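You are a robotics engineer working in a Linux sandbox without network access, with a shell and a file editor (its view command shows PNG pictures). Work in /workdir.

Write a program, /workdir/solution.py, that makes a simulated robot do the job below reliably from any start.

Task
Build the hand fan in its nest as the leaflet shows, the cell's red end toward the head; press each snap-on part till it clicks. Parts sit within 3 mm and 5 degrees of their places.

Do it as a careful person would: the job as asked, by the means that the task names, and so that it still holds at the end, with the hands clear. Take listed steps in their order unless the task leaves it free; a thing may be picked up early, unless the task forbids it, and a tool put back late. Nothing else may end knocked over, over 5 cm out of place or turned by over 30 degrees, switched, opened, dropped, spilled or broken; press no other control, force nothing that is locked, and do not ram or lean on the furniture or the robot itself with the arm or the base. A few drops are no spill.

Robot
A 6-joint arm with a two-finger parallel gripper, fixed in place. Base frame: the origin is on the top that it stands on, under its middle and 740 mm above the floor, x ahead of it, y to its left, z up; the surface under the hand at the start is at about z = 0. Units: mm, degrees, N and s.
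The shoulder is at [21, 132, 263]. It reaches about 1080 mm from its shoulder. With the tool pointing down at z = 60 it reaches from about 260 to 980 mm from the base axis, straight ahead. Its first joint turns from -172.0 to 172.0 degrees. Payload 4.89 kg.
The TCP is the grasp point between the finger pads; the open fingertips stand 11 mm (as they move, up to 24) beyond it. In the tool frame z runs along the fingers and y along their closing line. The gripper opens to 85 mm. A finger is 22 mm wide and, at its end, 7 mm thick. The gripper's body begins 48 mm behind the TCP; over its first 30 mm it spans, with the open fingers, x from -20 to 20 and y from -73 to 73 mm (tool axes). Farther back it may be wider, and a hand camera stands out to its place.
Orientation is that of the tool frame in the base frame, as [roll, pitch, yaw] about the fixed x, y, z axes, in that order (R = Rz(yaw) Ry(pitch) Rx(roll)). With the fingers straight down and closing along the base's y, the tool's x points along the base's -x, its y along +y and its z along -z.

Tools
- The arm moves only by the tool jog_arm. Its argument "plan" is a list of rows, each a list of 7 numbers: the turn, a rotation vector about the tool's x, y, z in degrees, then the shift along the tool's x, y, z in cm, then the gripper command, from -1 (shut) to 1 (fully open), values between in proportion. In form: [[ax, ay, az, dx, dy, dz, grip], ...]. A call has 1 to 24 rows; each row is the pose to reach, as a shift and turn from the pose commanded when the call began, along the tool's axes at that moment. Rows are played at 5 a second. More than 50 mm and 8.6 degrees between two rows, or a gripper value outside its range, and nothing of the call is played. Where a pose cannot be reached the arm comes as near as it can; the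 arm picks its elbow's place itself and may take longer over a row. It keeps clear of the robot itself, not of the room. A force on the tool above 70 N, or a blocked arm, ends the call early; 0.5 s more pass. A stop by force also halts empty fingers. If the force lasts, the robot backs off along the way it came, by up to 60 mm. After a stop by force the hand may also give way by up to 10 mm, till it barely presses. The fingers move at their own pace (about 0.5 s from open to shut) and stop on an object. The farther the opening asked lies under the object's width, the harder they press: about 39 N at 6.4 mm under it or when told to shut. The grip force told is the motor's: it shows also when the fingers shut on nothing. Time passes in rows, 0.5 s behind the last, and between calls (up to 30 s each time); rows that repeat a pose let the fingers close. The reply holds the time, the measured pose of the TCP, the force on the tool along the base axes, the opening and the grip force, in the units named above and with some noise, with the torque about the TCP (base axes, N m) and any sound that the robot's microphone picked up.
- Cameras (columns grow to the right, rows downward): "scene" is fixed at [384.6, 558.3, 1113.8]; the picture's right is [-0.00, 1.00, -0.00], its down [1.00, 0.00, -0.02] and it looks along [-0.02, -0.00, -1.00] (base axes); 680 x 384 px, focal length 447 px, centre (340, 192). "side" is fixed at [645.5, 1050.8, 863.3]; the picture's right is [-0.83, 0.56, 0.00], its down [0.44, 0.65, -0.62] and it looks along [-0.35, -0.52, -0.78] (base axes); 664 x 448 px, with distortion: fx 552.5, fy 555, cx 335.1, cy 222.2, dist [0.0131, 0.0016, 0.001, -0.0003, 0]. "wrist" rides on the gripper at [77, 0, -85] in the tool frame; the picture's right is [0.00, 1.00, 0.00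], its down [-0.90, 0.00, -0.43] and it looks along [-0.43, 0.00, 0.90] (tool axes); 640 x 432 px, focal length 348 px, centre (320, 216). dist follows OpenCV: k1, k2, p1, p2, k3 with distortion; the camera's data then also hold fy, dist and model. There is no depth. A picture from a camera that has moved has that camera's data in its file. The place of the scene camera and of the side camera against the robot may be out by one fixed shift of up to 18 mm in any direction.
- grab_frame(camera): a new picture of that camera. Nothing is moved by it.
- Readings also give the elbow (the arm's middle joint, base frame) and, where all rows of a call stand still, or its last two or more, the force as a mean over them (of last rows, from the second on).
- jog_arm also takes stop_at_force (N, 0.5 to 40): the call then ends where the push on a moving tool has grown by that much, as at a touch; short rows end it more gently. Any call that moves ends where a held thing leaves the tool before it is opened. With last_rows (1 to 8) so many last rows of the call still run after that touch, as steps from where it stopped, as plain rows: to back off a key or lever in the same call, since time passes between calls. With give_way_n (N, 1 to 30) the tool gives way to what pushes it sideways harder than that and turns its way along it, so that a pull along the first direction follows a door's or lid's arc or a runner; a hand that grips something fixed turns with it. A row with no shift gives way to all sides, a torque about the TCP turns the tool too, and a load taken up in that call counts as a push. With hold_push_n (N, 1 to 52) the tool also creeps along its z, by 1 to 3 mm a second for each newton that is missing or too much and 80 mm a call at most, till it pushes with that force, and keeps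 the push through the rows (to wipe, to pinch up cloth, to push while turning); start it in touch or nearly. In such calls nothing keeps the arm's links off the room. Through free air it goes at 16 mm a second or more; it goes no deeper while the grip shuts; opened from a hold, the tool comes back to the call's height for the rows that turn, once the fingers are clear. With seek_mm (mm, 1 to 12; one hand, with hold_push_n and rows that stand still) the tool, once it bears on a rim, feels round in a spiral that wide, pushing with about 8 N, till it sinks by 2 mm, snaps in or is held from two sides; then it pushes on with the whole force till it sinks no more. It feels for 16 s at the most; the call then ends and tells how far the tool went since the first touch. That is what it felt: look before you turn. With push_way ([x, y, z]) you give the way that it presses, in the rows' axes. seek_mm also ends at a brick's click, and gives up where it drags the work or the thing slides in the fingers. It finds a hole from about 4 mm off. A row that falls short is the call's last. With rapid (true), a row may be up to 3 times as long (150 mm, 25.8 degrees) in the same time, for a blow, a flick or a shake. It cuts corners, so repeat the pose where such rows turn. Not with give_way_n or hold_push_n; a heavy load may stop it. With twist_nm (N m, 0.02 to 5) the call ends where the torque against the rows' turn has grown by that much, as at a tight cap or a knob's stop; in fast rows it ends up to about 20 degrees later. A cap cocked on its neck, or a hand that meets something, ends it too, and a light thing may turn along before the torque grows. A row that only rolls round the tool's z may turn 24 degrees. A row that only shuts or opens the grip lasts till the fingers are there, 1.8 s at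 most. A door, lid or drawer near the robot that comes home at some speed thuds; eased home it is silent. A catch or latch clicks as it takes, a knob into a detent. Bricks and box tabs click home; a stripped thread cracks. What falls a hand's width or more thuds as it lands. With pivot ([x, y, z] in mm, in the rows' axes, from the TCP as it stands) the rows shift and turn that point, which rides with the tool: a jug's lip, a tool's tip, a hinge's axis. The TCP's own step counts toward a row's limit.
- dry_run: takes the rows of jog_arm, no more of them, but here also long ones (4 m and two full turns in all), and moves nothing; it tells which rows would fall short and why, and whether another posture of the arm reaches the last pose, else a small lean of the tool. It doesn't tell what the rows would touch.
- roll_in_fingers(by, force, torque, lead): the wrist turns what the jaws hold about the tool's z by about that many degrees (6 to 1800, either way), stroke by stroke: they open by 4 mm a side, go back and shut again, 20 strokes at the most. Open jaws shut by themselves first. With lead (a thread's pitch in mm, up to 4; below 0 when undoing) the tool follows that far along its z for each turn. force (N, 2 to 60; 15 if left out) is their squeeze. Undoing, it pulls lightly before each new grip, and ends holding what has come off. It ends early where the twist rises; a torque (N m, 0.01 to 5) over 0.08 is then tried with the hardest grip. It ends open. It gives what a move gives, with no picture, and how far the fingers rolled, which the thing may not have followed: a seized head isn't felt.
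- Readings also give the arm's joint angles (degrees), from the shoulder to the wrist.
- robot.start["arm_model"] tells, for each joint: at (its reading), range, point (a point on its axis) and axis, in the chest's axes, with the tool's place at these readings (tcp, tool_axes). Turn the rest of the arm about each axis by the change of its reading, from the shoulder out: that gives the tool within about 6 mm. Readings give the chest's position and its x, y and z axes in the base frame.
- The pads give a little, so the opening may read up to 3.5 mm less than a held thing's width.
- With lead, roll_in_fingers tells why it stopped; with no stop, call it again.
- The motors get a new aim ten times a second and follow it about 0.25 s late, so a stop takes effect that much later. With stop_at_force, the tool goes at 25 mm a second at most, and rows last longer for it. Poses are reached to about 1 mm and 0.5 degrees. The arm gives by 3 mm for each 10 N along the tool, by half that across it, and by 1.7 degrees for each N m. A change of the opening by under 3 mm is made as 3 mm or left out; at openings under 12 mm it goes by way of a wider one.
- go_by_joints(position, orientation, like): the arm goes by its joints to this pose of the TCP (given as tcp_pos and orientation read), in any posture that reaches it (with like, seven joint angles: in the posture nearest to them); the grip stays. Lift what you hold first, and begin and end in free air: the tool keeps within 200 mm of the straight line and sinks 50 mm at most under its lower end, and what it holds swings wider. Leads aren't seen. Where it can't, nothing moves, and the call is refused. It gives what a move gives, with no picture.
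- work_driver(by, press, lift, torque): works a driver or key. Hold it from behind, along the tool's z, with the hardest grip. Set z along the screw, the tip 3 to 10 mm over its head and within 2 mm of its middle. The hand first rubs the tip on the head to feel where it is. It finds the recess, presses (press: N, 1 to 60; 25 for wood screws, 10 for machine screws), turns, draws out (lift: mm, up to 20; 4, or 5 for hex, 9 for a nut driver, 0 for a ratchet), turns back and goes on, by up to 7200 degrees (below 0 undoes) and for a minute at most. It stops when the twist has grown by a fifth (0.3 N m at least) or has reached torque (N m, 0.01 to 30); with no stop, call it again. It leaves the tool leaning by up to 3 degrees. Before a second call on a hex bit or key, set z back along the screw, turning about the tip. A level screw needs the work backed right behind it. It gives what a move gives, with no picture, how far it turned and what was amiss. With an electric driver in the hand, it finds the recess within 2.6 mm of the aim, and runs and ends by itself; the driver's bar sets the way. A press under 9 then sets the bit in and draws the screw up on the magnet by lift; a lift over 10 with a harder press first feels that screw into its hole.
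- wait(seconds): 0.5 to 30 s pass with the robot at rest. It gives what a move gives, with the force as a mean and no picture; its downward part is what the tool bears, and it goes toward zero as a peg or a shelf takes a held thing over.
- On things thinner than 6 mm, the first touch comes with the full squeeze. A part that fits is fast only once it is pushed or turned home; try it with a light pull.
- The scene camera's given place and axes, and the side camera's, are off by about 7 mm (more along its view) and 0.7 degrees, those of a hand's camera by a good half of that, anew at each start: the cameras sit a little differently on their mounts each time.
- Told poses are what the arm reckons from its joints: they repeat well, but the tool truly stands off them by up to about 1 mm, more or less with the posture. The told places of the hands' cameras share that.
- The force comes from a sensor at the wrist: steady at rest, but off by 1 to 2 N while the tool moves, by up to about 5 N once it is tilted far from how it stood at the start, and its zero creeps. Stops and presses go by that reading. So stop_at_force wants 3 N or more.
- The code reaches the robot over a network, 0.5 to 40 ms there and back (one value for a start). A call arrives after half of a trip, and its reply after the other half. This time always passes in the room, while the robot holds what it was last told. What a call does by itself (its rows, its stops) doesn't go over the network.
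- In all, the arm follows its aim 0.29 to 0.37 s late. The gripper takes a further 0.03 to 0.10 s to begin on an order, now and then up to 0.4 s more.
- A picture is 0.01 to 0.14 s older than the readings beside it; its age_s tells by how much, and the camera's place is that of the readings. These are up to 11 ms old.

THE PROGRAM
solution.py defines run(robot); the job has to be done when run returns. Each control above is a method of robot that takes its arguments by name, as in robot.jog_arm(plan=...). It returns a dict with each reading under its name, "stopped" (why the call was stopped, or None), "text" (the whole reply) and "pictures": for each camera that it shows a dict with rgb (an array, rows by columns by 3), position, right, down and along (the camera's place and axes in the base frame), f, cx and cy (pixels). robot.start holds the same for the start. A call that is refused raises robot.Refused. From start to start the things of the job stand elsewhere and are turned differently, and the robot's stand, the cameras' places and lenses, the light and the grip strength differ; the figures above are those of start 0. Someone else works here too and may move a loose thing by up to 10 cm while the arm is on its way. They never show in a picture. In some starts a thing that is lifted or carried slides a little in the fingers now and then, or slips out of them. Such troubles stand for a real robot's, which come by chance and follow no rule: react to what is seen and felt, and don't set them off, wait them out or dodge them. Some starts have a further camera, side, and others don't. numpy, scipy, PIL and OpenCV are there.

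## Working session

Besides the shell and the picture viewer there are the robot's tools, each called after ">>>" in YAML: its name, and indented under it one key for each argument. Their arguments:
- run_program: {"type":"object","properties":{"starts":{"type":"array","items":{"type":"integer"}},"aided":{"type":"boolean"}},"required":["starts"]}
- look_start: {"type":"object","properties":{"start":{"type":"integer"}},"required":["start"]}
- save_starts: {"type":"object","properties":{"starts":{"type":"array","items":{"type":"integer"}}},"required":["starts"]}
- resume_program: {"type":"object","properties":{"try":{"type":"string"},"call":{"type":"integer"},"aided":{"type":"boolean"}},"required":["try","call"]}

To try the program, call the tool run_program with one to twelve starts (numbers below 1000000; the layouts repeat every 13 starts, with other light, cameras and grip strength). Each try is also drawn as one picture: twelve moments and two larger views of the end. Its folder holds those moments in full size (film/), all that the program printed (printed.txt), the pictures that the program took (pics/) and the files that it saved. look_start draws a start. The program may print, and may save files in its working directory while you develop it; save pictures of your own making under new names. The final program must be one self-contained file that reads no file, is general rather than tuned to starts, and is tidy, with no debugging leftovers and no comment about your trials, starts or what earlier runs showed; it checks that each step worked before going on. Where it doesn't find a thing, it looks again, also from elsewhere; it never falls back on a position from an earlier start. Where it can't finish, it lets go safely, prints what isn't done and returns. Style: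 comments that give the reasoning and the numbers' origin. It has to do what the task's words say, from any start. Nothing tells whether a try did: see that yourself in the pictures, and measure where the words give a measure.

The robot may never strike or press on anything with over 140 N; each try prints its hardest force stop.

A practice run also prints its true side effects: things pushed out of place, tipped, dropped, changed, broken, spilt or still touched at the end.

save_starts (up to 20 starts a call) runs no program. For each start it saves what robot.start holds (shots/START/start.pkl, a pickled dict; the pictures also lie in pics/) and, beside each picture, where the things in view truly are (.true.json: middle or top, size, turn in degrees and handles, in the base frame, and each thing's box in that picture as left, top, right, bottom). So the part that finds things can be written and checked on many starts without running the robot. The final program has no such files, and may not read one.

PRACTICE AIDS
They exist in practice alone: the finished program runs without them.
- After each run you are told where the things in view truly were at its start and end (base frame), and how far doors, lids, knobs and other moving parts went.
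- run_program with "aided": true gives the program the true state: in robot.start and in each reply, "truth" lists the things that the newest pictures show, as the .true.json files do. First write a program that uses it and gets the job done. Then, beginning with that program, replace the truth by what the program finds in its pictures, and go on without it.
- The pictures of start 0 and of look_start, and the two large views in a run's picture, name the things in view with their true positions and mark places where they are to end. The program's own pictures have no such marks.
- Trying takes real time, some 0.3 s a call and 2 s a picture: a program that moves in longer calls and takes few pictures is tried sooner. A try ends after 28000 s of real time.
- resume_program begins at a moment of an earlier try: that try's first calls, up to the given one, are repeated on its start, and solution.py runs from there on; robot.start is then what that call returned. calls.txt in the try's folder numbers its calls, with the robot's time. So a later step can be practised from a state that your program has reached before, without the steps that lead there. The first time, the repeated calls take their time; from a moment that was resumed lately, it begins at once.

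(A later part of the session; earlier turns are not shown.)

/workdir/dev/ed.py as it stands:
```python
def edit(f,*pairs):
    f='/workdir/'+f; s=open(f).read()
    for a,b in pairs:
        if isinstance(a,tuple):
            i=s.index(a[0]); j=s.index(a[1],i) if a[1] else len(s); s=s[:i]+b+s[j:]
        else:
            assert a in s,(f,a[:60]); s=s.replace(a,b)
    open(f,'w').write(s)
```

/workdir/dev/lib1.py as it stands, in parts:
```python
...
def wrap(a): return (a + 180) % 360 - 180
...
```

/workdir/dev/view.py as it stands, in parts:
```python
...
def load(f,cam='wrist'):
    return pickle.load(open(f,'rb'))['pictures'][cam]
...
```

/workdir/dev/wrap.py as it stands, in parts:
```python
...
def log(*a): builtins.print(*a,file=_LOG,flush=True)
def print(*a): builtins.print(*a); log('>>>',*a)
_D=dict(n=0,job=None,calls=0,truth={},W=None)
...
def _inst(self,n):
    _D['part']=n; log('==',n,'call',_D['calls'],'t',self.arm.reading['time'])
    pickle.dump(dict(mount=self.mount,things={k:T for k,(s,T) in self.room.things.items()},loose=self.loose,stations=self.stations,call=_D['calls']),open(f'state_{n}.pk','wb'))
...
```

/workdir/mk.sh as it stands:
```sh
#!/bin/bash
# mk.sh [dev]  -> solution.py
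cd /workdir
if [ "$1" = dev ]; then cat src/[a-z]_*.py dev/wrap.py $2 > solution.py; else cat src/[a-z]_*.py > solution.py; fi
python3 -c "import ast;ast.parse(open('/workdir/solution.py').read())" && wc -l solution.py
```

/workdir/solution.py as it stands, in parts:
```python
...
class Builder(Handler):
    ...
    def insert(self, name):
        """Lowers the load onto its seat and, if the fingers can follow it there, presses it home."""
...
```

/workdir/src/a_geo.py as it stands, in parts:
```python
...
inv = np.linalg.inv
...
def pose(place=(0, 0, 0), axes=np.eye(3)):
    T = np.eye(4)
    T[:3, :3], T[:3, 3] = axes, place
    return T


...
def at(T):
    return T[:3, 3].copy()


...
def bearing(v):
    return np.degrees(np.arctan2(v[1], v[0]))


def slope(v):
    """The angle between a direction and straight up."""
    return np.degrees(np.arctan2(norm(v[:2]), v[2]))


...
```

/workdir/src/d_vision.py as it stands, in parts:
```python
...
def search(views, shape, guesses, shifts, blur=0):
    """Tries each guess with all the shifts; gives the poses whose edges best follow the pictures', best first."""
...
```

```bash
cd /workdir; cp -r src old/src8; ls runs | grep 043; ls -la runs/043_start101 runs/043_start107 2>&1 | head -30; ls runs/043_start107/pics | wc -l; free -g; df -h /workdir /tmp | cat; nproc
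```

```text
043_start101
043_start102
043_start103
043_start104
043_start105
043_start106
043_start107
043_start108
043_start109
043_start110
043_start111
043_start112
runs/043_start101:
total 112
drwxr-xr-x  4 agent agent  4096 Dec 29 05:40 .
drwxr-xr-x 94 agent agent  4096 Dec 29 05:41 ..
drwxr-xr-x  2 agent agent  4096 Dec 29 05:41 .link
drwxr-xr-x  2 agent agent  4096 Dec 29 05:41 pics
-rw-r--r--  1 agent agent     0 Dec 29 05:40 printed.txt
-rw-r--r--  1 agent agent 95102 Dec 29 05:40 solution.py

runs/043_start107:
total 1664
drwxr-xr-x  4 agent agent    4096 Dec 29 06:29 .
drwxr-xr-x 94 agent agent    4096 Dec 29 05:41 ..
-rw-r--r--  1 agent agent   23231 Jan  1  1970 calls.txt
drwxr-xr-x  2 agent agent    4096 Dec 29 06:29 film
-rw-r--r--  1 agent agent 1539676 Jan  1  1970 film.png
drwxr-xr-x  2 agent agent   20480 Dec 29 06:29 pics
-rw-r--r--  1 agent agent    1176 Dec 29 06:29 printed.txt
-rw-r--r--  1 agent agent   95102 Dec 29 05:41 solution.py
510
               total        used        free      shared  buff/cache   available
Mem:               3           0           3           0           0           3
Swap:              0           0           0
Filesystem      Size  Used Avail Use% Mounted on
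/dev/vda        252G  9.3G   72G  12% /
/dev/vda        252G  9.3G   72G  12% /
2
```

View /workdir/runs/043_start107/film.png

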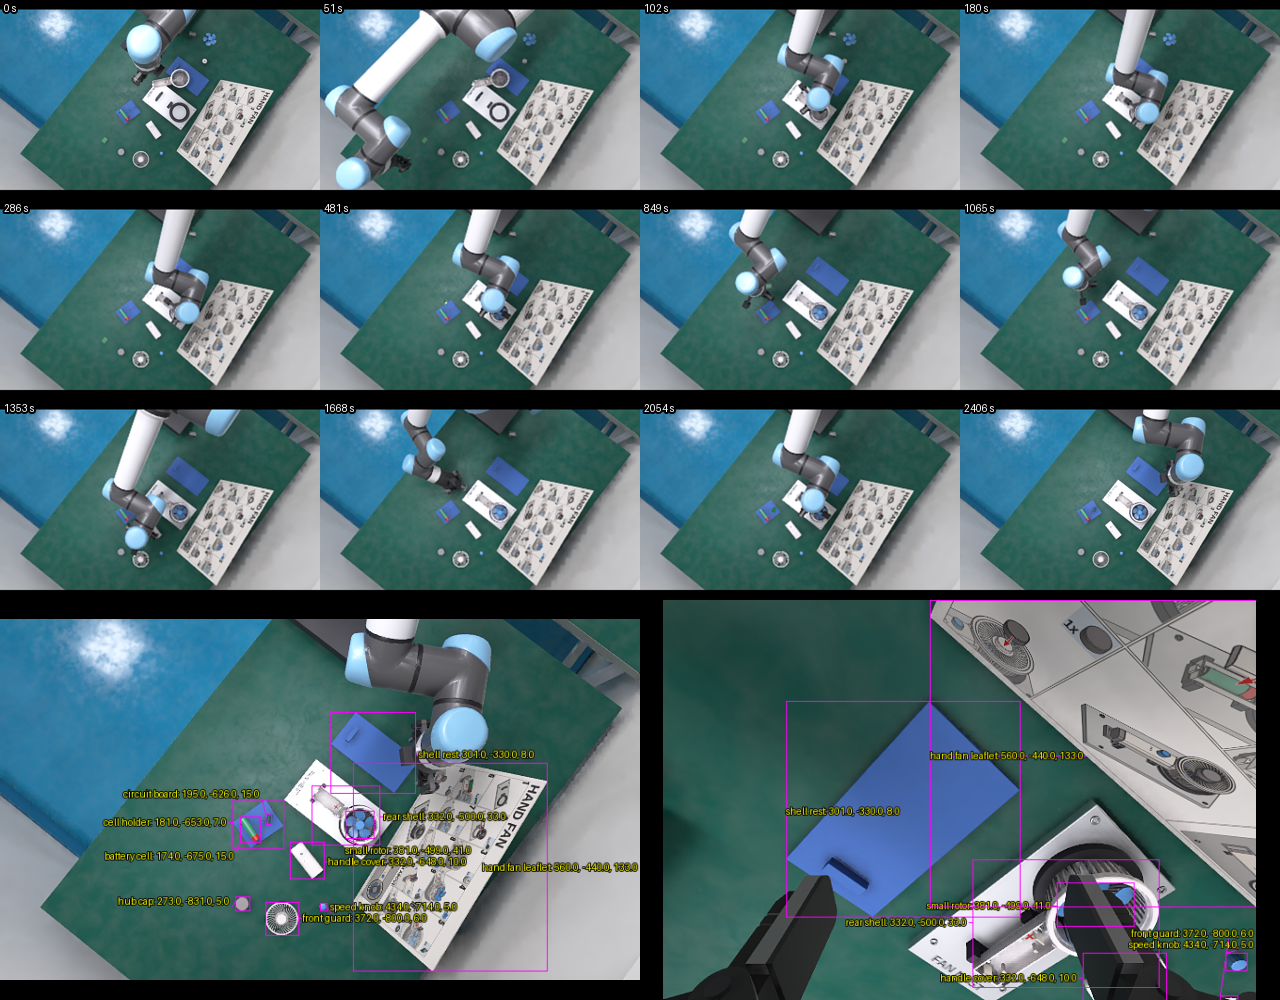

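```bash
cd /workdir; for s in 101 104 105 106 109; do echo $s; ls -la --time-style=full-iso runs/043_start$s/pics | tail -3; done; for s in 102 103 107 108 110 111 112; do ls -ld --time-style=full-iso runs/043_start$s; done; dmesg 2>&1 | tail -5; sed -n 195,330p runs/043_start107/calls.txt | tr '\n' ';' | cut -c1-1500
```

```text
101
-rw-r--r-- 1 agent agent 398934 1970-01-01 00:00:00.000000000 +0000 042_wrist.png
-rw-r--r-- 1 agent agent    196 1970-01-01 00:00:00.000000000 +0000 046_wrist.json
-rw-r--r-- 1 agent agent 405059 1970-01-01 00:00:00.000000000 +0000 046_wrist.png
104
-rw-r--r-- 1 agent agent 290189 1970-01-01 00:00:00.000000000 +0000 043_wrist.png
-rw-r--r-- 1 agent agent    195 1970-01-01 00:00:00.000000000 +0000 048_wrist.json
-rw-r--r-- 1 agent agent 314335 1970-01-01 00:00:00.000000000 +0000 048_wrist.png
105
-rw-r--r-- 1 agent agent 416916 1970-01-01 00:00:00.000000000 +0000 068_wrist.png
-rw-r--r-- 1 agent agent    193 1970-01-01 00:00:00.000000000 +0000 071_wrist.json
-rw-r--r-- 1 agent agent 409719 1970-01-01 00:00:00.000000000 +0000 071_wrist.png
106
-rw-r--r-- 1 agent agent 444818 1970-01-01 00:00:00.000000000 +0000 052_wrist.png
-rw-r--r-- 1 agent agent    192 1970-01-01 00:00:00.000000000 +0000 056_wrist.json
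-rw-r--r-- 1 agent agent 404399 1970-01-01 00:00:00.000000000 +0000 056_wrist.png
109
-rw-r--r-- 1 agent agent 366486 1970-01-01 00:00:00.000000000 +0000 044_wrist.png
-rw-r--r-- 1 agent agent    196 1970-01-01 00:00:00.000000000 +0000 049_wrist.json
-rw-r--r-- 1 agent agent 379307 1970-01-01 00:00:00.000000000 +0000 049_wrist.png
drwxr-xr-x 4 agent agent 4096 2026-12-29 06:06:34.118153993 +0000 runs/043_start102
drwxr-xr-x 4 agent agent 4096 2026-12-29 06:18:04.990183132 +0000 runs/043_start103
drwxr-xr-x 4 agent agent 4096 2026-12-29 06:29:34.374212210 +0000 runs/043_start107
drwxr-xr-x 4 agent agent 4096 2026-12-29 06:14:08.630173163 +0000 runs/043_start108
drwxr-xr-x 4 agent agent 4096 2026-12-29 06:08:15.114158252 +0000 runs/043_start110
drwxr-xr-x 4 agent agent 4096 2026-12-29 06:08:49.898159720 +0000 runs/043_start111
drwxr-xr-x 4 agent agent 4096 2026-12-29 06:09:16.406160838 +0000 runs/043_start112
bash: line 72: dmesg: command not found
195 305.4 s dry_run;196 309.5 s jog_arm;197 309.8 s grab_frame;198 310.3 s dry_run;199 314.4 s jog_arm;200 314.6 s grab_frame;201 315.0 s dry_run;202 319.1 s jog_arm;203 319.3 s grab_frame;204 320.2 s dry_run;205 325.8 s jog_arm;206 327.3 s jog_arm;207 327.6 s grab_frame;208 328.8 s dry_run;209 333.3 s jog_arm;210 333.6 s grab_frame;211 335.1 s jog_arm;212 337.6 s jog_arm;213 337.8 s grab_frame;214 339.3 s jog_arm;215 340.4 s jog_arm;216 340.7 s dry_run;217 345.6 s jog_arm;218 346.9 s jog_arm;219 348.4 s jog_arm;220 348.8 s dry_run;221 352.9 s jog_arm;222 353.1 s grab_frame;223 353.6 s dry_run;224 357.6 s jog_arm;225 357.9 s grab_frame;226 358.4 s dry_run;227 363.8 s jog_arm;228 365.5 s jog_arm;229 365.7 s grab_frame;230 366.6 s dry_run;231 370.7 s jog_arm;232 370.9 s grab_frame;233 371.3 s dry_run;234 375.4 s jog_arm;235 375.6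 s grab_frame;236 376.0 s dry_run;237 381.5 s jog_arm;238 383.2 s jog_arm;239 383.4 s grab_frame;240 383.8 s dry_run;241 389.3 s jog_arm;242 393.2 s jog_arm;243 393.5 s grab_frame;244 423.6 s dry_run;245 429.1 s jog_arm;246 434.2 s jog_arm;247 436.1 s jog_arm;248 436.3 s grab_frame;249 436.7 s dry_run;250 440.8 s jog_arm;251 441.0 s grab_frame;252 441.6 s dry_run;253 445.7 s jog_arm;254 445.9 s grab_frame;255 446.4 s dry_run;256 450.5 s jog_arm;257 450.8 s grab_frame;258 480.8 s dry_run;259 484.1 s jog_arm;260 484.4 s grab_frame;261 485.6 s jog_arm;262 488.3 s jog_arm;263 488.6 s grab_frame;264 490.0 s jog_arm;265 491.2 s jog_arm;266 491.8 s dry_run;267
```

```bash
cd /workdir; python3 - <<'E'
import sys; sys.path.insert(0,'dev')
from ed import edit
edit('dev/wrap.py',("log('==',n,'call',_D['calls'],'t',self.arm.reading['time'])","log('==',n,'call',_D['calls'],'t',self.arm.reading['time'],'MB',__import__('resource').getrusage(0).ru_maxrss//1024)"))
E
./mk.sh dev; cat dev/fake.py; python3 -c "
import resource,numpy,cv2,scipy.spatial,scipy.spatial.transform
print(resource.getrusage(0).ru_maxrss//1024)
import solution
print(resource.getrusage(0).ru_maxrss//1024)"; rm -f log.txt
```

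```text
1922 solution.py
exec(open('/workdir/dev/dv.py').read())
class Fake:
    class Refused(Exception): pass
    def __init__(s,start): s.start=pickle.load(open(f'/workdir/shots/{start}/start.pkl','rb'))
    def dry_run(s,plan): return dict(text='')
def builder(f,start):
    r=pickle.load(open(f,'rb')); b=Builder(Fake(start))
    shapes={**{k:l.shape for k,l in LOOKS.items()},'nest':NEST,'leaflet':LEAFLET,'stand':STAND,'fan':SHELL}
    b.room.things={k:(shapes[k],T) for k,T in r['things'].items()}; b.r=r; return b
76
88
```

>>> run_program:
  starts: [107]
  aided: true

```text
start 107: the program ran to its end; ended at 1371 s after 945 calls; force stops 0; side effects: none; picture: runs/044_start107/film.png
truly, at the start (base frame, mm): rear shell middle [249.0, -405.0, 26.0], turned -40.0 degrees; circuit board middle [172.0, -837.0, 3.0], turned -90.0 degrees; fan motor middle [323.0, -218.0, 12.0], turned 59.0 degrees; small rotor middle [274.0, -110.0, 8.0], turned 131.0 degrees; battery cell middle [171.0, -677.0, 15.0], turned -104.0 degrees; handle cover middle [332.0, -647.0, 10.0], turned 74.0 degrees; speed knob middle [434.0, -714.0, 5.0], turned -39.0 degrees; tail loop middle [190.0, -144.0, 12.0], turned -155.0 degrees; front guard middle [372.0, -800.0, 6.0], turned 98.0 degrees; hub cap middle [273.0, -831.0, 5.0], turned -145.0 degrees; shell rest middle [301.0, -330.0, 8.0], turned -90.0 degrees; cell holder middle [177.0, -655.0, 7.0], turned -104.0 degrees
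truly, at the end (base frame, mm): rear shell middle [332.0, -500.0, 33.0], turned -90.0 degrees; circuit board middle [324.0, -500.0, 35.0], turned -90.0 degrees; fan motor middle [380.0, -500.0, 29.0], turned -121.0 degrees; small rotor middle [380.0, -501.0, 41.0], turned 154.0 degrees; battery cell middle [283.0, -500.0, 34.0], turned -90.0 degrees; handle cover middle [289.0, -500.0, 45.0], turned -90.0 degrees; speed knob middle [309.0, -500.0, 54.0], turned 141.0 degrees; tail loop middle [233.0, -500.0, 35.0], turned -90.0 degrees; front guard middle [380.0, -500.0, 57.0], turned 101.0 degrees; hub cap middle [380.0, -500.0, 60.0], turned 32.0 degrees; shell rest middle [301.0, -330.0, 8.0], turned -90.0 degrees; cell holder middle [177.0, -655.0, 7.0], turned -104.0 degrees; hand fan leaflet middle [560.0, -440.0, 133.0], turned -84.0 degrees
rotor: stopped in row 9: the held thing left the tool; the commanded pose is now the measured one
board: stopped in row 2: the held thing left the tool; the commanded pose is now the measured one
guard: the guard is no longer where it was seen
The fan is built.
```

```bash
cd /workdir; grep "^==" runs/044_start107/log.txt; ls runs/043_start107/pics | grep png | sed 's/_wrist.png//' | tr '\n' ' '; cat runs/043_start107/pics/243_wrist.json; cat dev/mj.py; cat dev/res.py; cat dev/x6.py
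```

```text
== shell call 39 t 57.8 MB 615
== motor call 92 t 138.3 MB 615
== rotor call 139 t 203.5 MB 615
== board call 239 t 369.6 MB 615
== cell call 440 t 750.6 MB 615
== cover call 498 t 829.6 MB 615
== knob call 543 t 893.8 MB 615
== tail call 587 t 952.6 MB 615
== guard call 805 t 1167.3 MB 615
== cap call 895 t 1303.5 MB 615
000_scene.png 000_side.png 000 005 008 012 017 022 026 030 033 037 041 044 048 051 055 062 088 092 095 099 1000 1004 1007 1010 1016 1019 1023 1026 1029 102 1033 1037 1041 1044 1047 1050 1055 1058 1065 1068 106 1073 1076 1080 1083 1086 1090 1093 1096 1099 109 1102 1105 1108 1111 1115 1118 1121 1124 1127 1130 1133 1136 1139 113 1142 1148 1154 1161 1164 118 121 130 157 160 163 167 170 173 186 189 199 227 230 233 236 241 244 248 257 261 265 268 271 276 280 286 289 292 296 300 303 324 327 331 334 338 342 346 350 353 356 359 364 367 370 373 376 381 384 387 390 393 398 402 407 416 419 425 428 433 436 439 443 447 452 461 464 470 473 477 481 484 488 492 498 501 504 507 511 520 523 533 542 545 553 556 560 563 566 570 574 578 581 584 587 591 601 604 614 623 626 636 645 648 654 664 669 672 676 679 682 686 690 696 699 702 705 708 711 714 725 728 731 740 743 747 750 753 757 762 766 769 772 778 781 784 790 794 798 801 804 808 812 816 819 822 829 832 836 839 842 846 850 853 856 859 863 867 870 873 900 903 907 910 913 918 922 926 929 932 938 955 958 968 971 975 978 981 985 989 994 997 import sys,cv2,numpy as np,glob
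# usage: mj.py cols scale files... -> dev/m1.png
cols=int(sys.argv[1]); sc=float(sys.argv[2]); ims=[]
for f in sys.argv[3:]:
    if f.endswith('pkl'):
        import pickle; im=cv2.resize(pickle.load(open(f,'rb'))['pictures']['wrist']['rgb'][:,:,::-1],None,fx=2,fy=2)
    else: im=cv2.imread(f)
    im=cv2.resize(im,None,fx=sc/2,fy=sc/2,interpolation=cv2.INTER_AREA); cv2.putText(im,f.split('/')[-1][:-4],(5,15),0,.5,(0,255,255)); ims.append(im)
while len(ims)%cols: ims.append(np.zeros_like(ims[0]))
cv2.imwrite('/workdir/dev/m1.png',np.vstack([np.hstack(ims[i:i+cols]) for i in range(0,len(ims),cols)]))

# ---- resume harness
def resumed(robot,state,start):
    s=pickle.load(open(state,'rb')); s0=pickle.load(open(f'/workdir/shots/{start}/start.pkl','rb'))
    r=_Robot(robot); now=dict(robot.start)
    r.start={**s0,**{k:v for k,v in now.items() if k not in('pictures','arm_model')}}
    b=Builder(r); b.mount=s['mount']; b.loose=list(s['loose'])
    shapes={**{k:l.shape for k,l in LOOKS.items()},'nest':NEST,'leaflet':LEAFLET,'stand':STAND}
    fan=SHELL
    for n,p in PARTS.items():
        if n!='shell' and n not in b.loose: fan=fan.plus(BOARD_TOP if n=='board' else LOOKS[n].shape,p.seat)
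    shapes['fan']=fan
    b.room.things={k:(shapes[k],T) for k,T in s['things'].items()}
    b.stations=s['stations']; b.earlier=b.watch_nest()
    return b
def run(robot):
    try:
        b=resumed(robot,'/workdir/runs/039_start28/state_board.pk',28)
        b.lose('board'); b.lost['board']=np.array([298.,631,0])
        adv=b.advance; cnt=[0]
        def a(name):
            cnt[0]+=1
            if cnt[0]>7: raise Missing('too many rounds')
            return adv(name)
        b.advance=a
        b.install('board')
    except Exception: log(traceback.format_exc()); print('CRASH',traceback.format_exc()[-200:])cat: runs/043_start107/pics/243_wrist.json: No such file or directory
```

```bash
cd /workdir; P=runs/043_start107/pics; python3 dev/mj.py 5 1.1 $(for n in 227 230 233 236 241 244 248 257 261 265 268 271 276 280 286 289 292 296 300 303 324 327 331 334 338; do echo $P/${n}_wrist.png; done)
```

```text
(no output)
```

View /workdir/dev/m1.png

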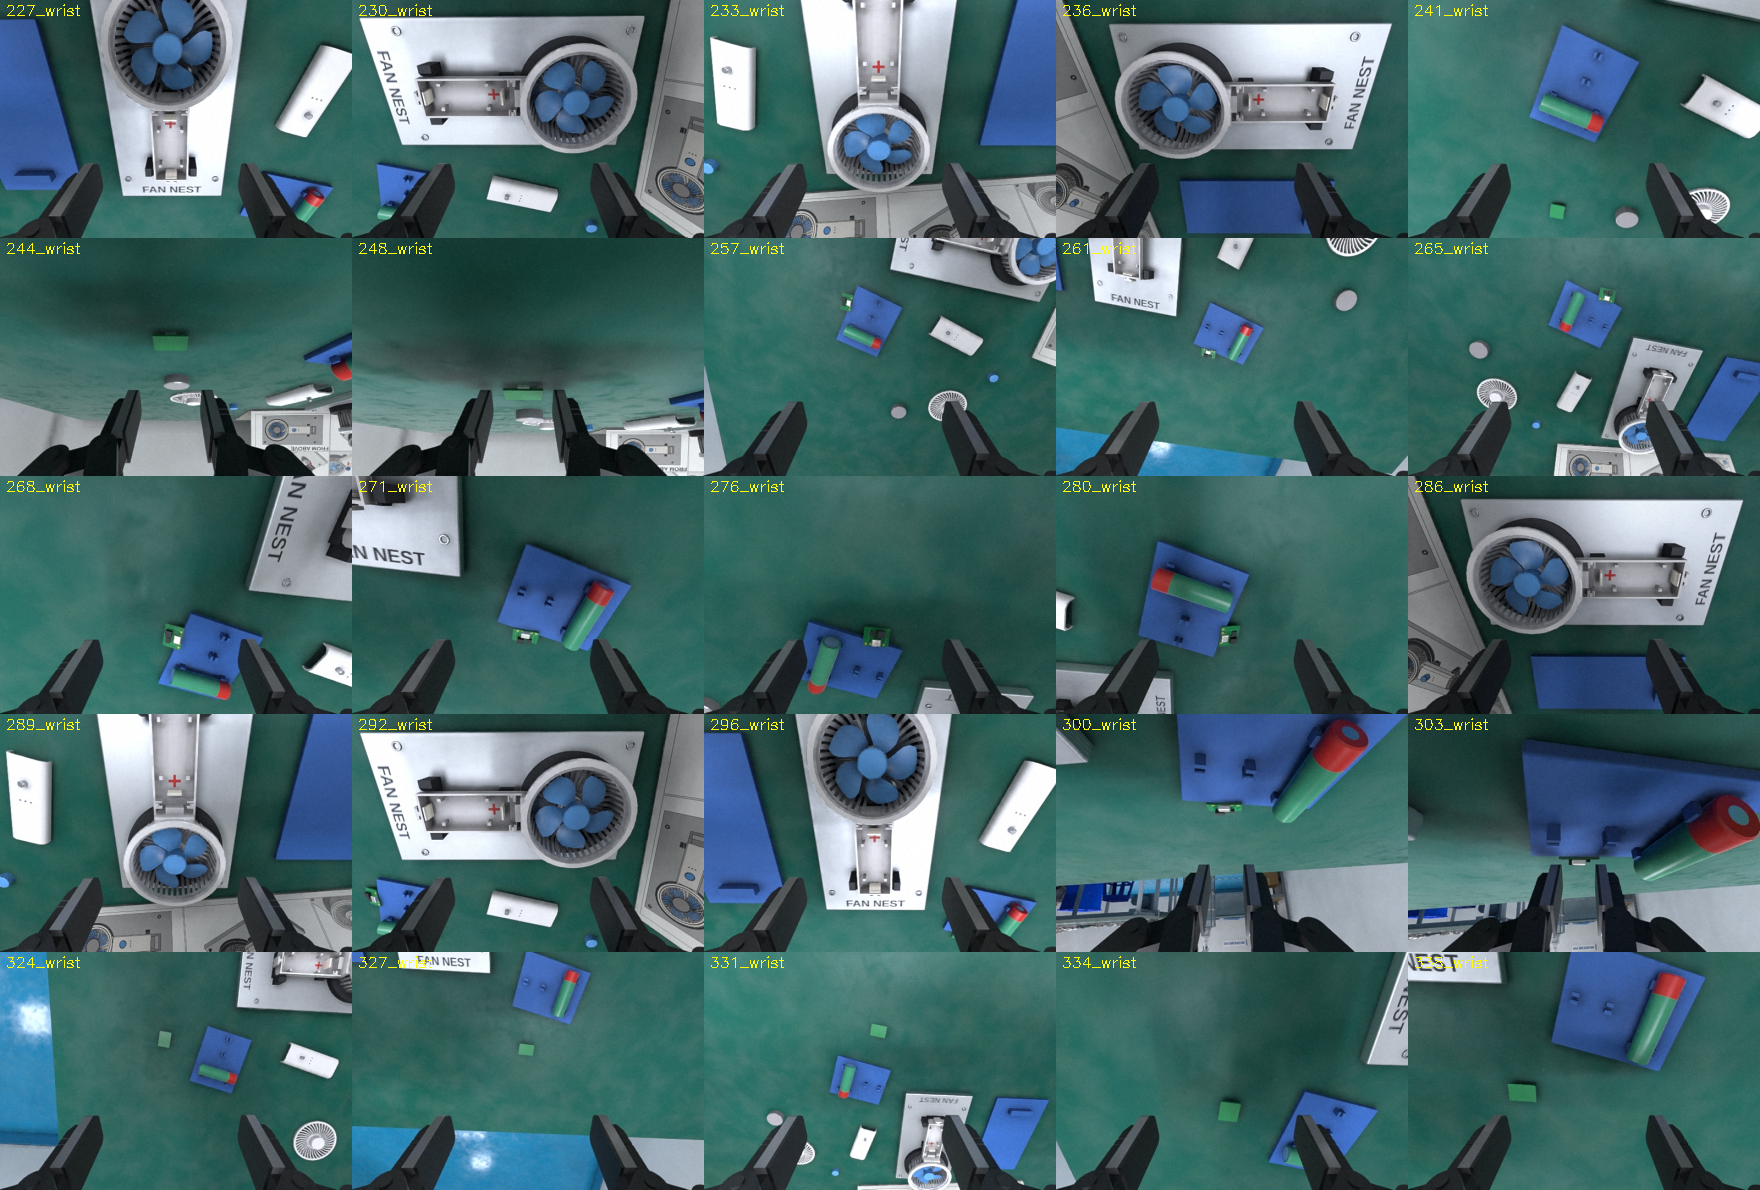

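```bash
cd /workdir; P=runs/043_start107/pics; python3 dev/mj.py 6 0.95 $(for n in 342 346 350 353 356 359 364 367 370 373 376 381 384 387 390 393 398 402 407 416 419 425 428 433 436 439 443 447 452 461 464 470 473 477 481 484 488 492 498 501 504 507; do echo $P/${n}_wrist.png; done)
```

```text
(no output)
```

View /workdir/dev/m1.png

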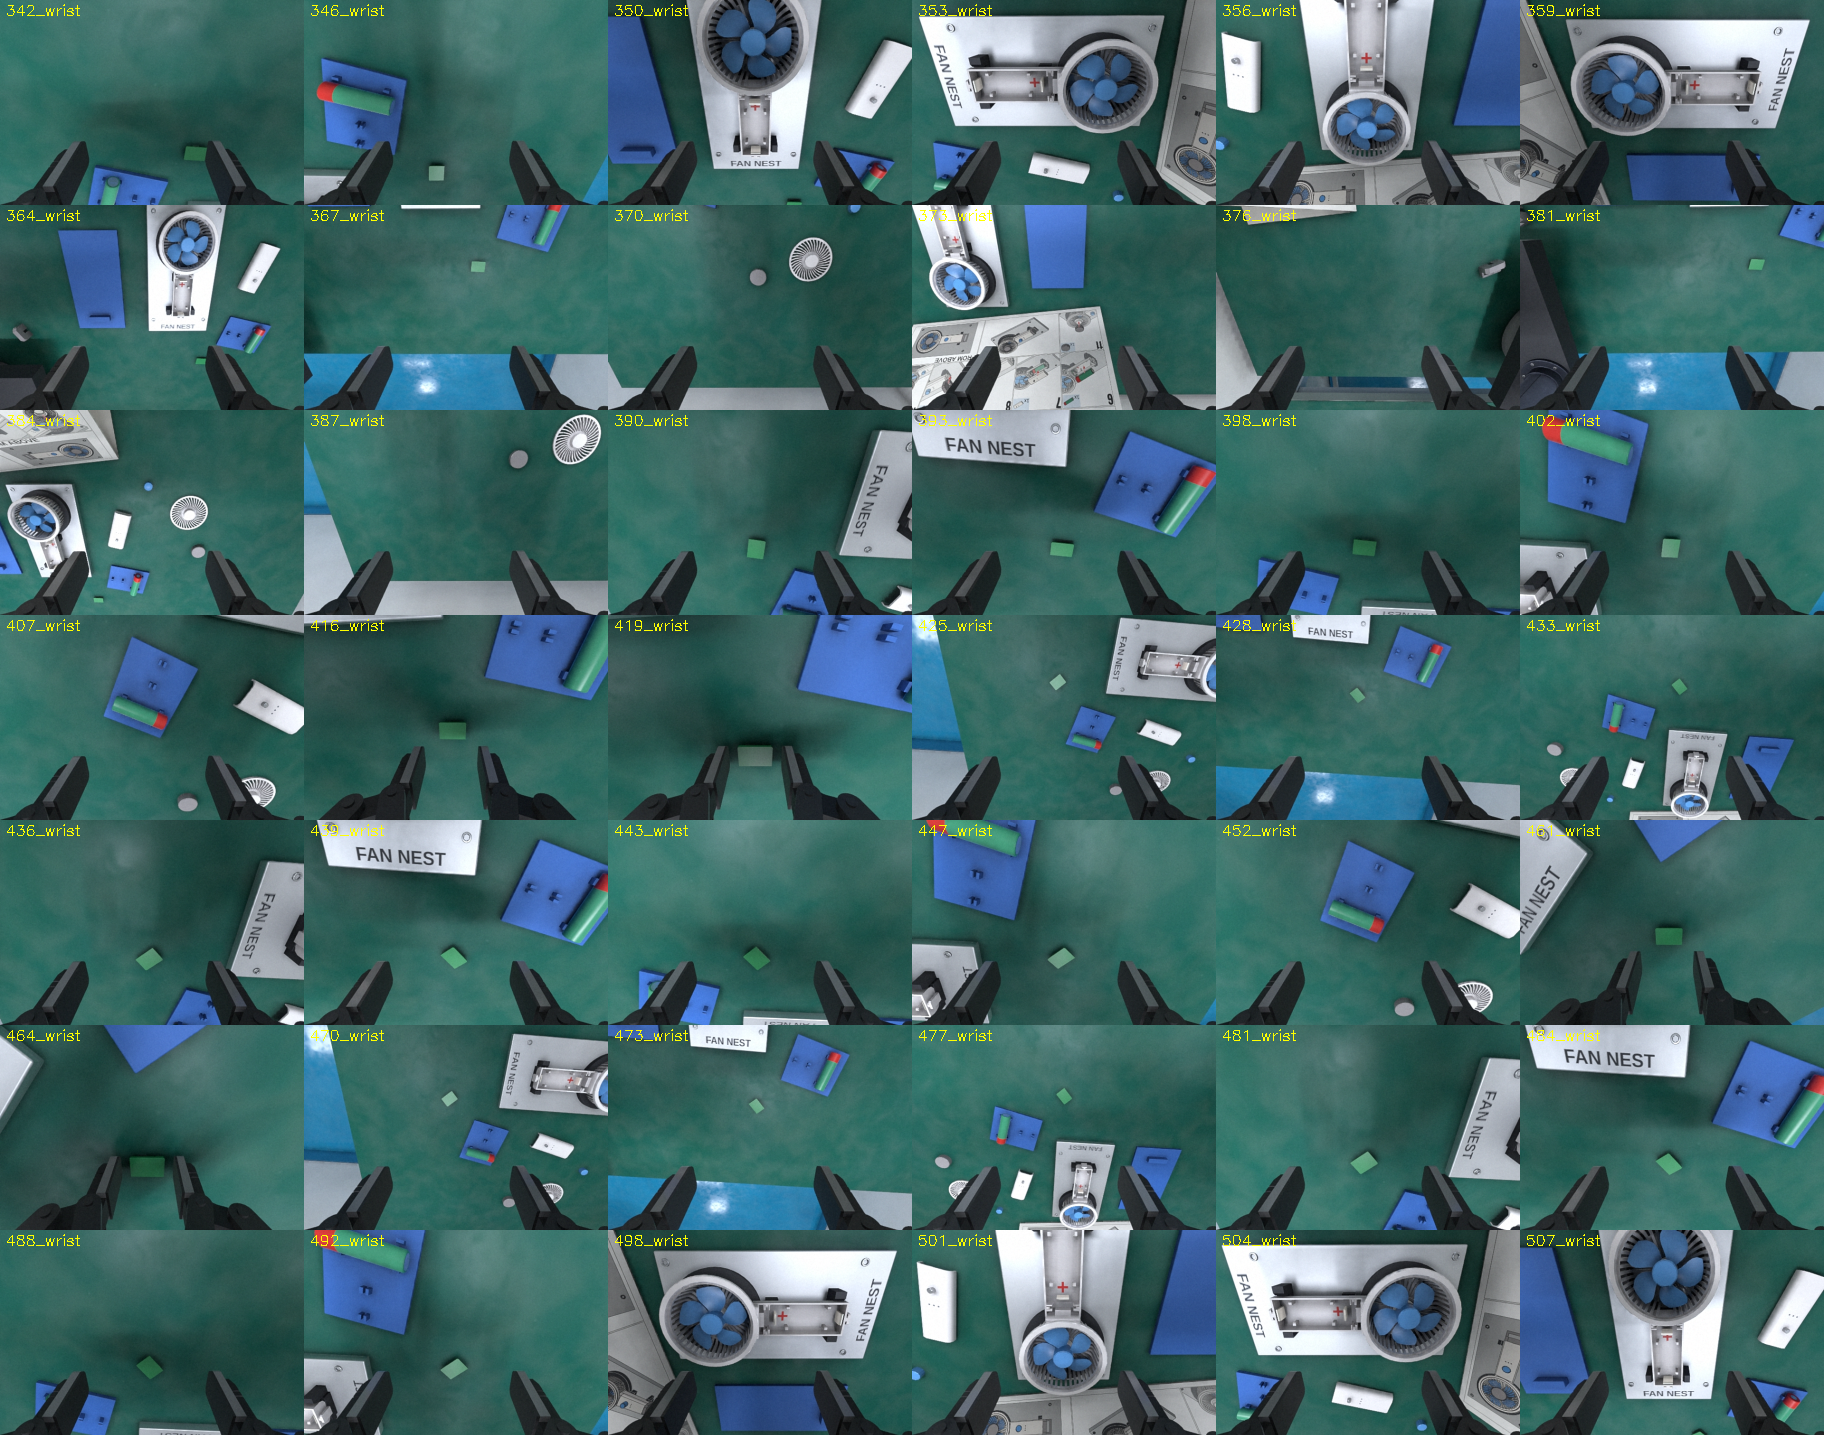

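```bash
cd /workdir; P=runs/043_start107/pics; python3 dev/mj.py 6 0.95 $(for n in 511 520 523 533 542 545 553 556 560 563 566 591 601 604 614 623 626 636 645 648 654 664 669 682 725 728 731 740 743 747 757 778 781 784 790 794 822 829 832 836 870 873; do echo $P/${n}_wrist.png; done); cat $P/419_wrist.json; python3 - <<'E'
import glob,re
calls=[l.split() for l in open('/workdir/runs/043_start107/calls.txt')]
g=[int(c[0]) for c in calls if c[-1]=='grab_frame']
p=sorted(int(re.search(r'(\d+)_wrist',f).group(1)) for f in glob.glob('/workdir/runs/043_start107/pics/*_wrist.png'))[1:]
print(len(g),len(p)); print({a:b for a,b in zip(p,g) if a in (241,248,303,324,346,407,416,419,461,464,520,523,542,545,601,604,623,626,645,648,728,731,781,784,870,873,955,958)})
E
```

```text
{"position": [175.5, -569.5, 111.7], "right": [-0.0446, -0.999, 0.0033], "down": [-0.9033, 0.0418, 0.427], "along": [-0.4266, 0.016, -0.9043], "f": 347.6, "cx": 320.0, "cy": 216.0, "age_s": 0.037}252 252
{241: 207, 248: 213, 303: 263, 324: 283, 346: 304, 407: 360, 416: 369, 419: 372, 461: 412, 464: 415, 520: 468, 523: 471, 542: 490, 545: 493, 601: 546, 604: 549, 623: 568, 626: 571, 645: 590, 648: 593, 728: 670, 731: 673, 781: 722, 784: 725, 870: 808, 873: 811, 955: 892, 958: 895}
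```

View /workdir/dev/m1.png

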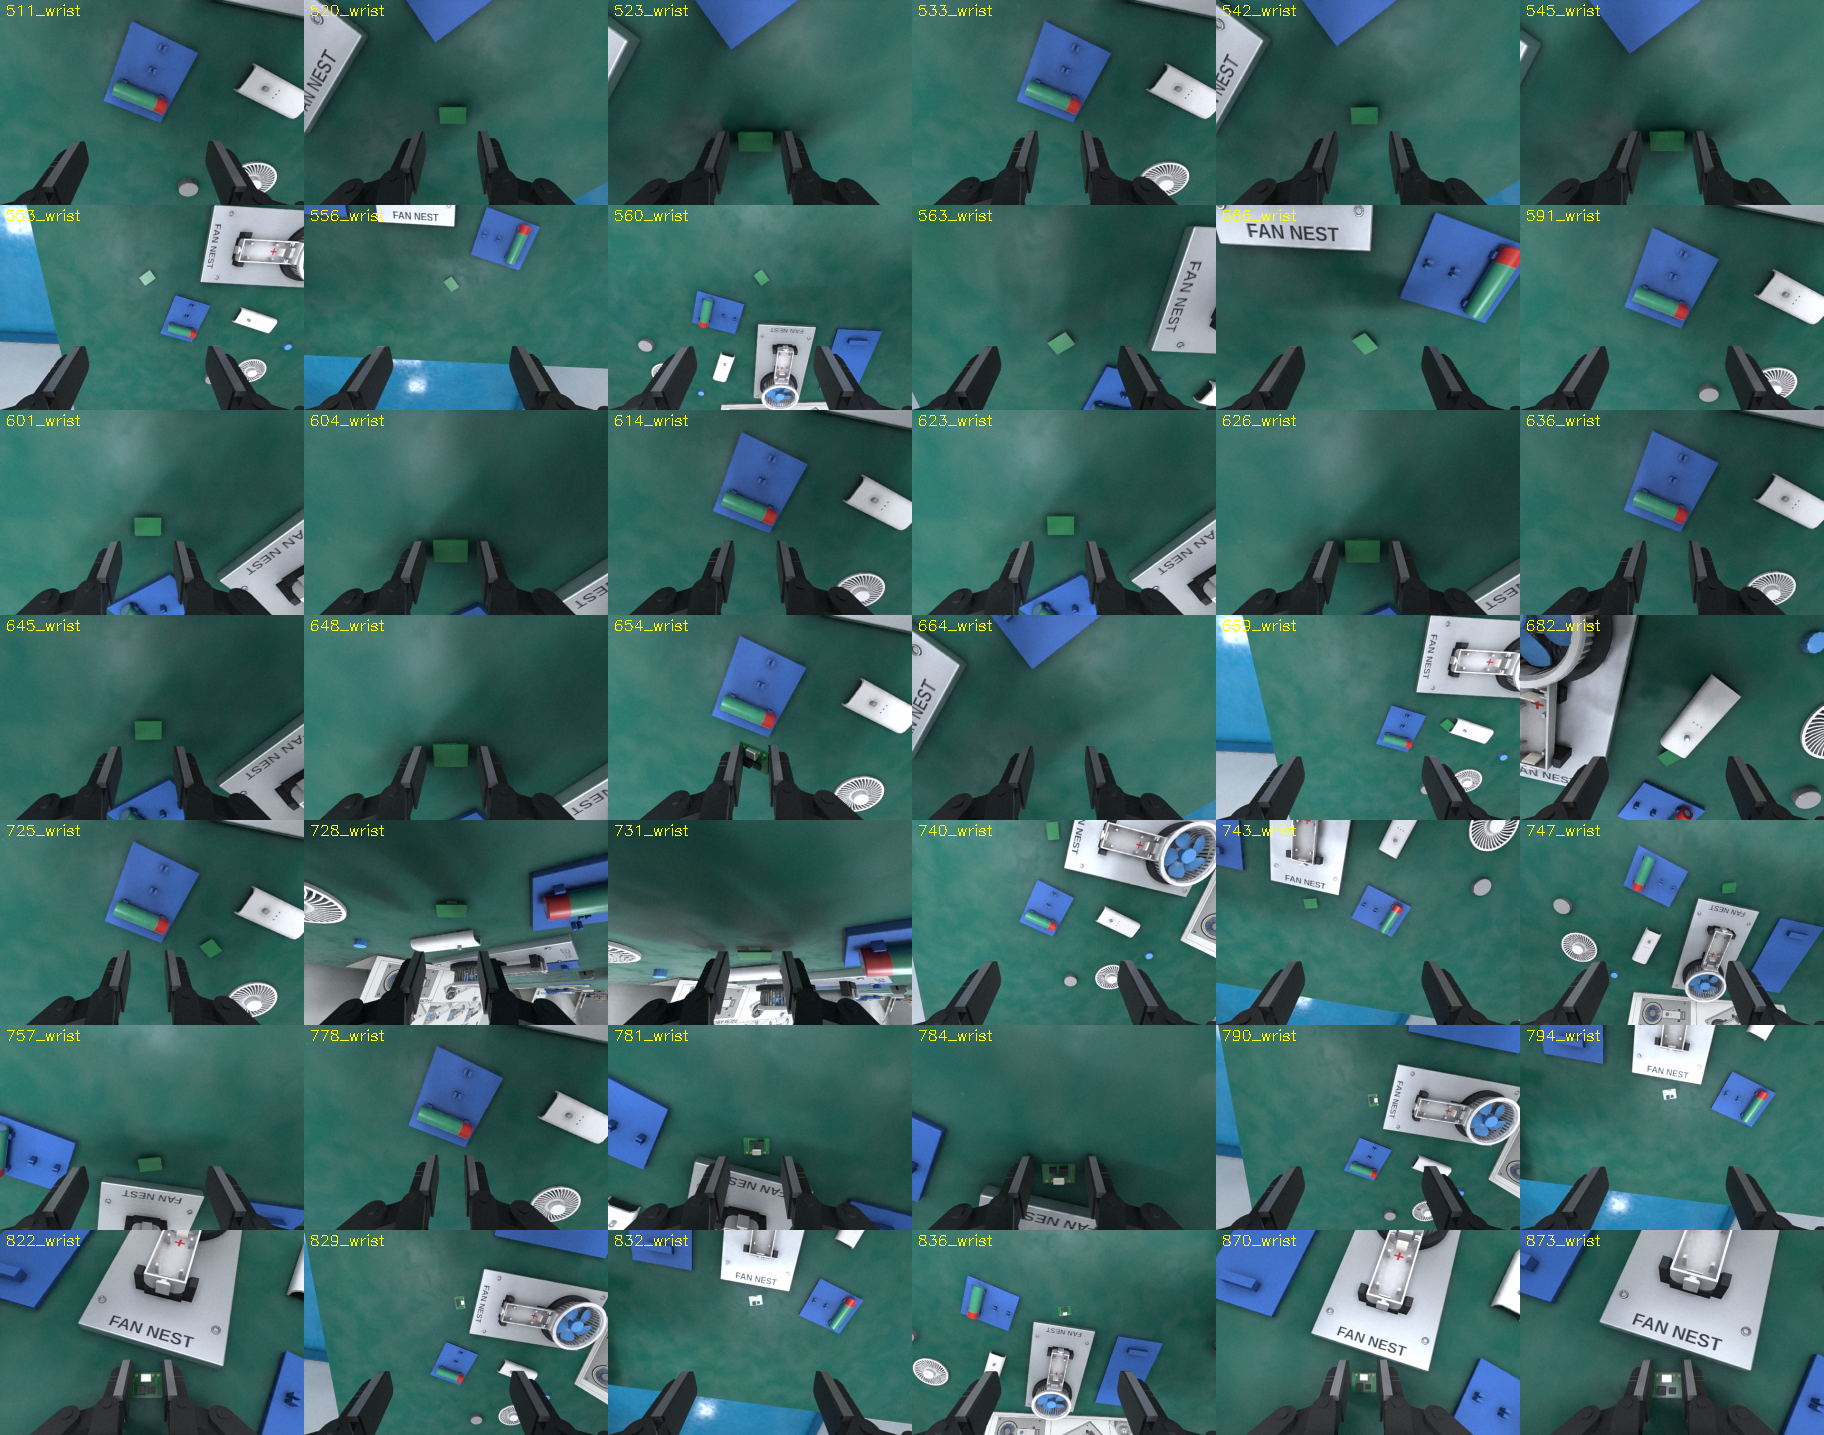

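```bash
cd /workdir
P=runs/043_start107/pics; python3 dev/mj.py 6 0.95 $(for n in 819 822 839 867 870 873 900 903 907 910 913 918 922 926 929 932 938 955 958 968 971 975 978 981 985 989 994 997 1000 1004 1007 1010 1016 1019 1023 1026; do echo $P/${n}_wrist.png; done); python3 - <<'E'
import json,numpy as np,sys
sys.path.insert(0,'/workdir')
exec(open('/workdir/src/a_geo.py').read())
CAMERA = pose((77, 0, -85), np.array([[0, 1, 0], [-0.90277, 0, -0.43013], [-0.43013, 0, 0.90277]]).T)
for n in (248,303,419,464,523,545,604,626,648,731,784,822,873,958):
    j=json.load(open(f'/workdir/runs/043_start107/pics/{n}_wrist.json'))
    H=pose(j['position'],np.array([j[k] for k in ('right','down','along')]).T)@inv(CAMERA)
    print(n,at(H).round(1),'lean %.0f'%slope(-H[:3,2]),'yaw %.0f'%bearing(H[:3,0]))
E
```

```text
248 [ 155.7 -836.7   27.1] lean 40 yaw -179
303 [ 147.7 -623.4   34.6] lean 39 yaw -5
419 [  98.9 -566.4   26.4] lean 0 yaw -3
464 [  99.1 -550.7   26.4] lean 0 yaw -47
523 [  95.3 -554.6   26.5] lean 0 yaw -48
545 [  90.7 -562.1   26.8] lean 0 yaw -48
604 [  91.4 -563.5   26.5] lean 0 yaw 130
626 [  91.4 -561.9   25.8] lean 0 yaw 130
648 [  91.2 -562.    26.5] lean 0 yaw 131
731 [ 261.6 -722.7   26.8] lean 40 yaw -128
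784 [ 156.3 -511.7   24.6] lean 0 yaw -162
822 [ 157.3 -512.8   27.5] lean 50 yaw 18
873 [ 161.6 -506.5   28.9] lean 40 yaw 19
958 [ 178.9 -627.6   42.8] lean 0 yaw 167
```

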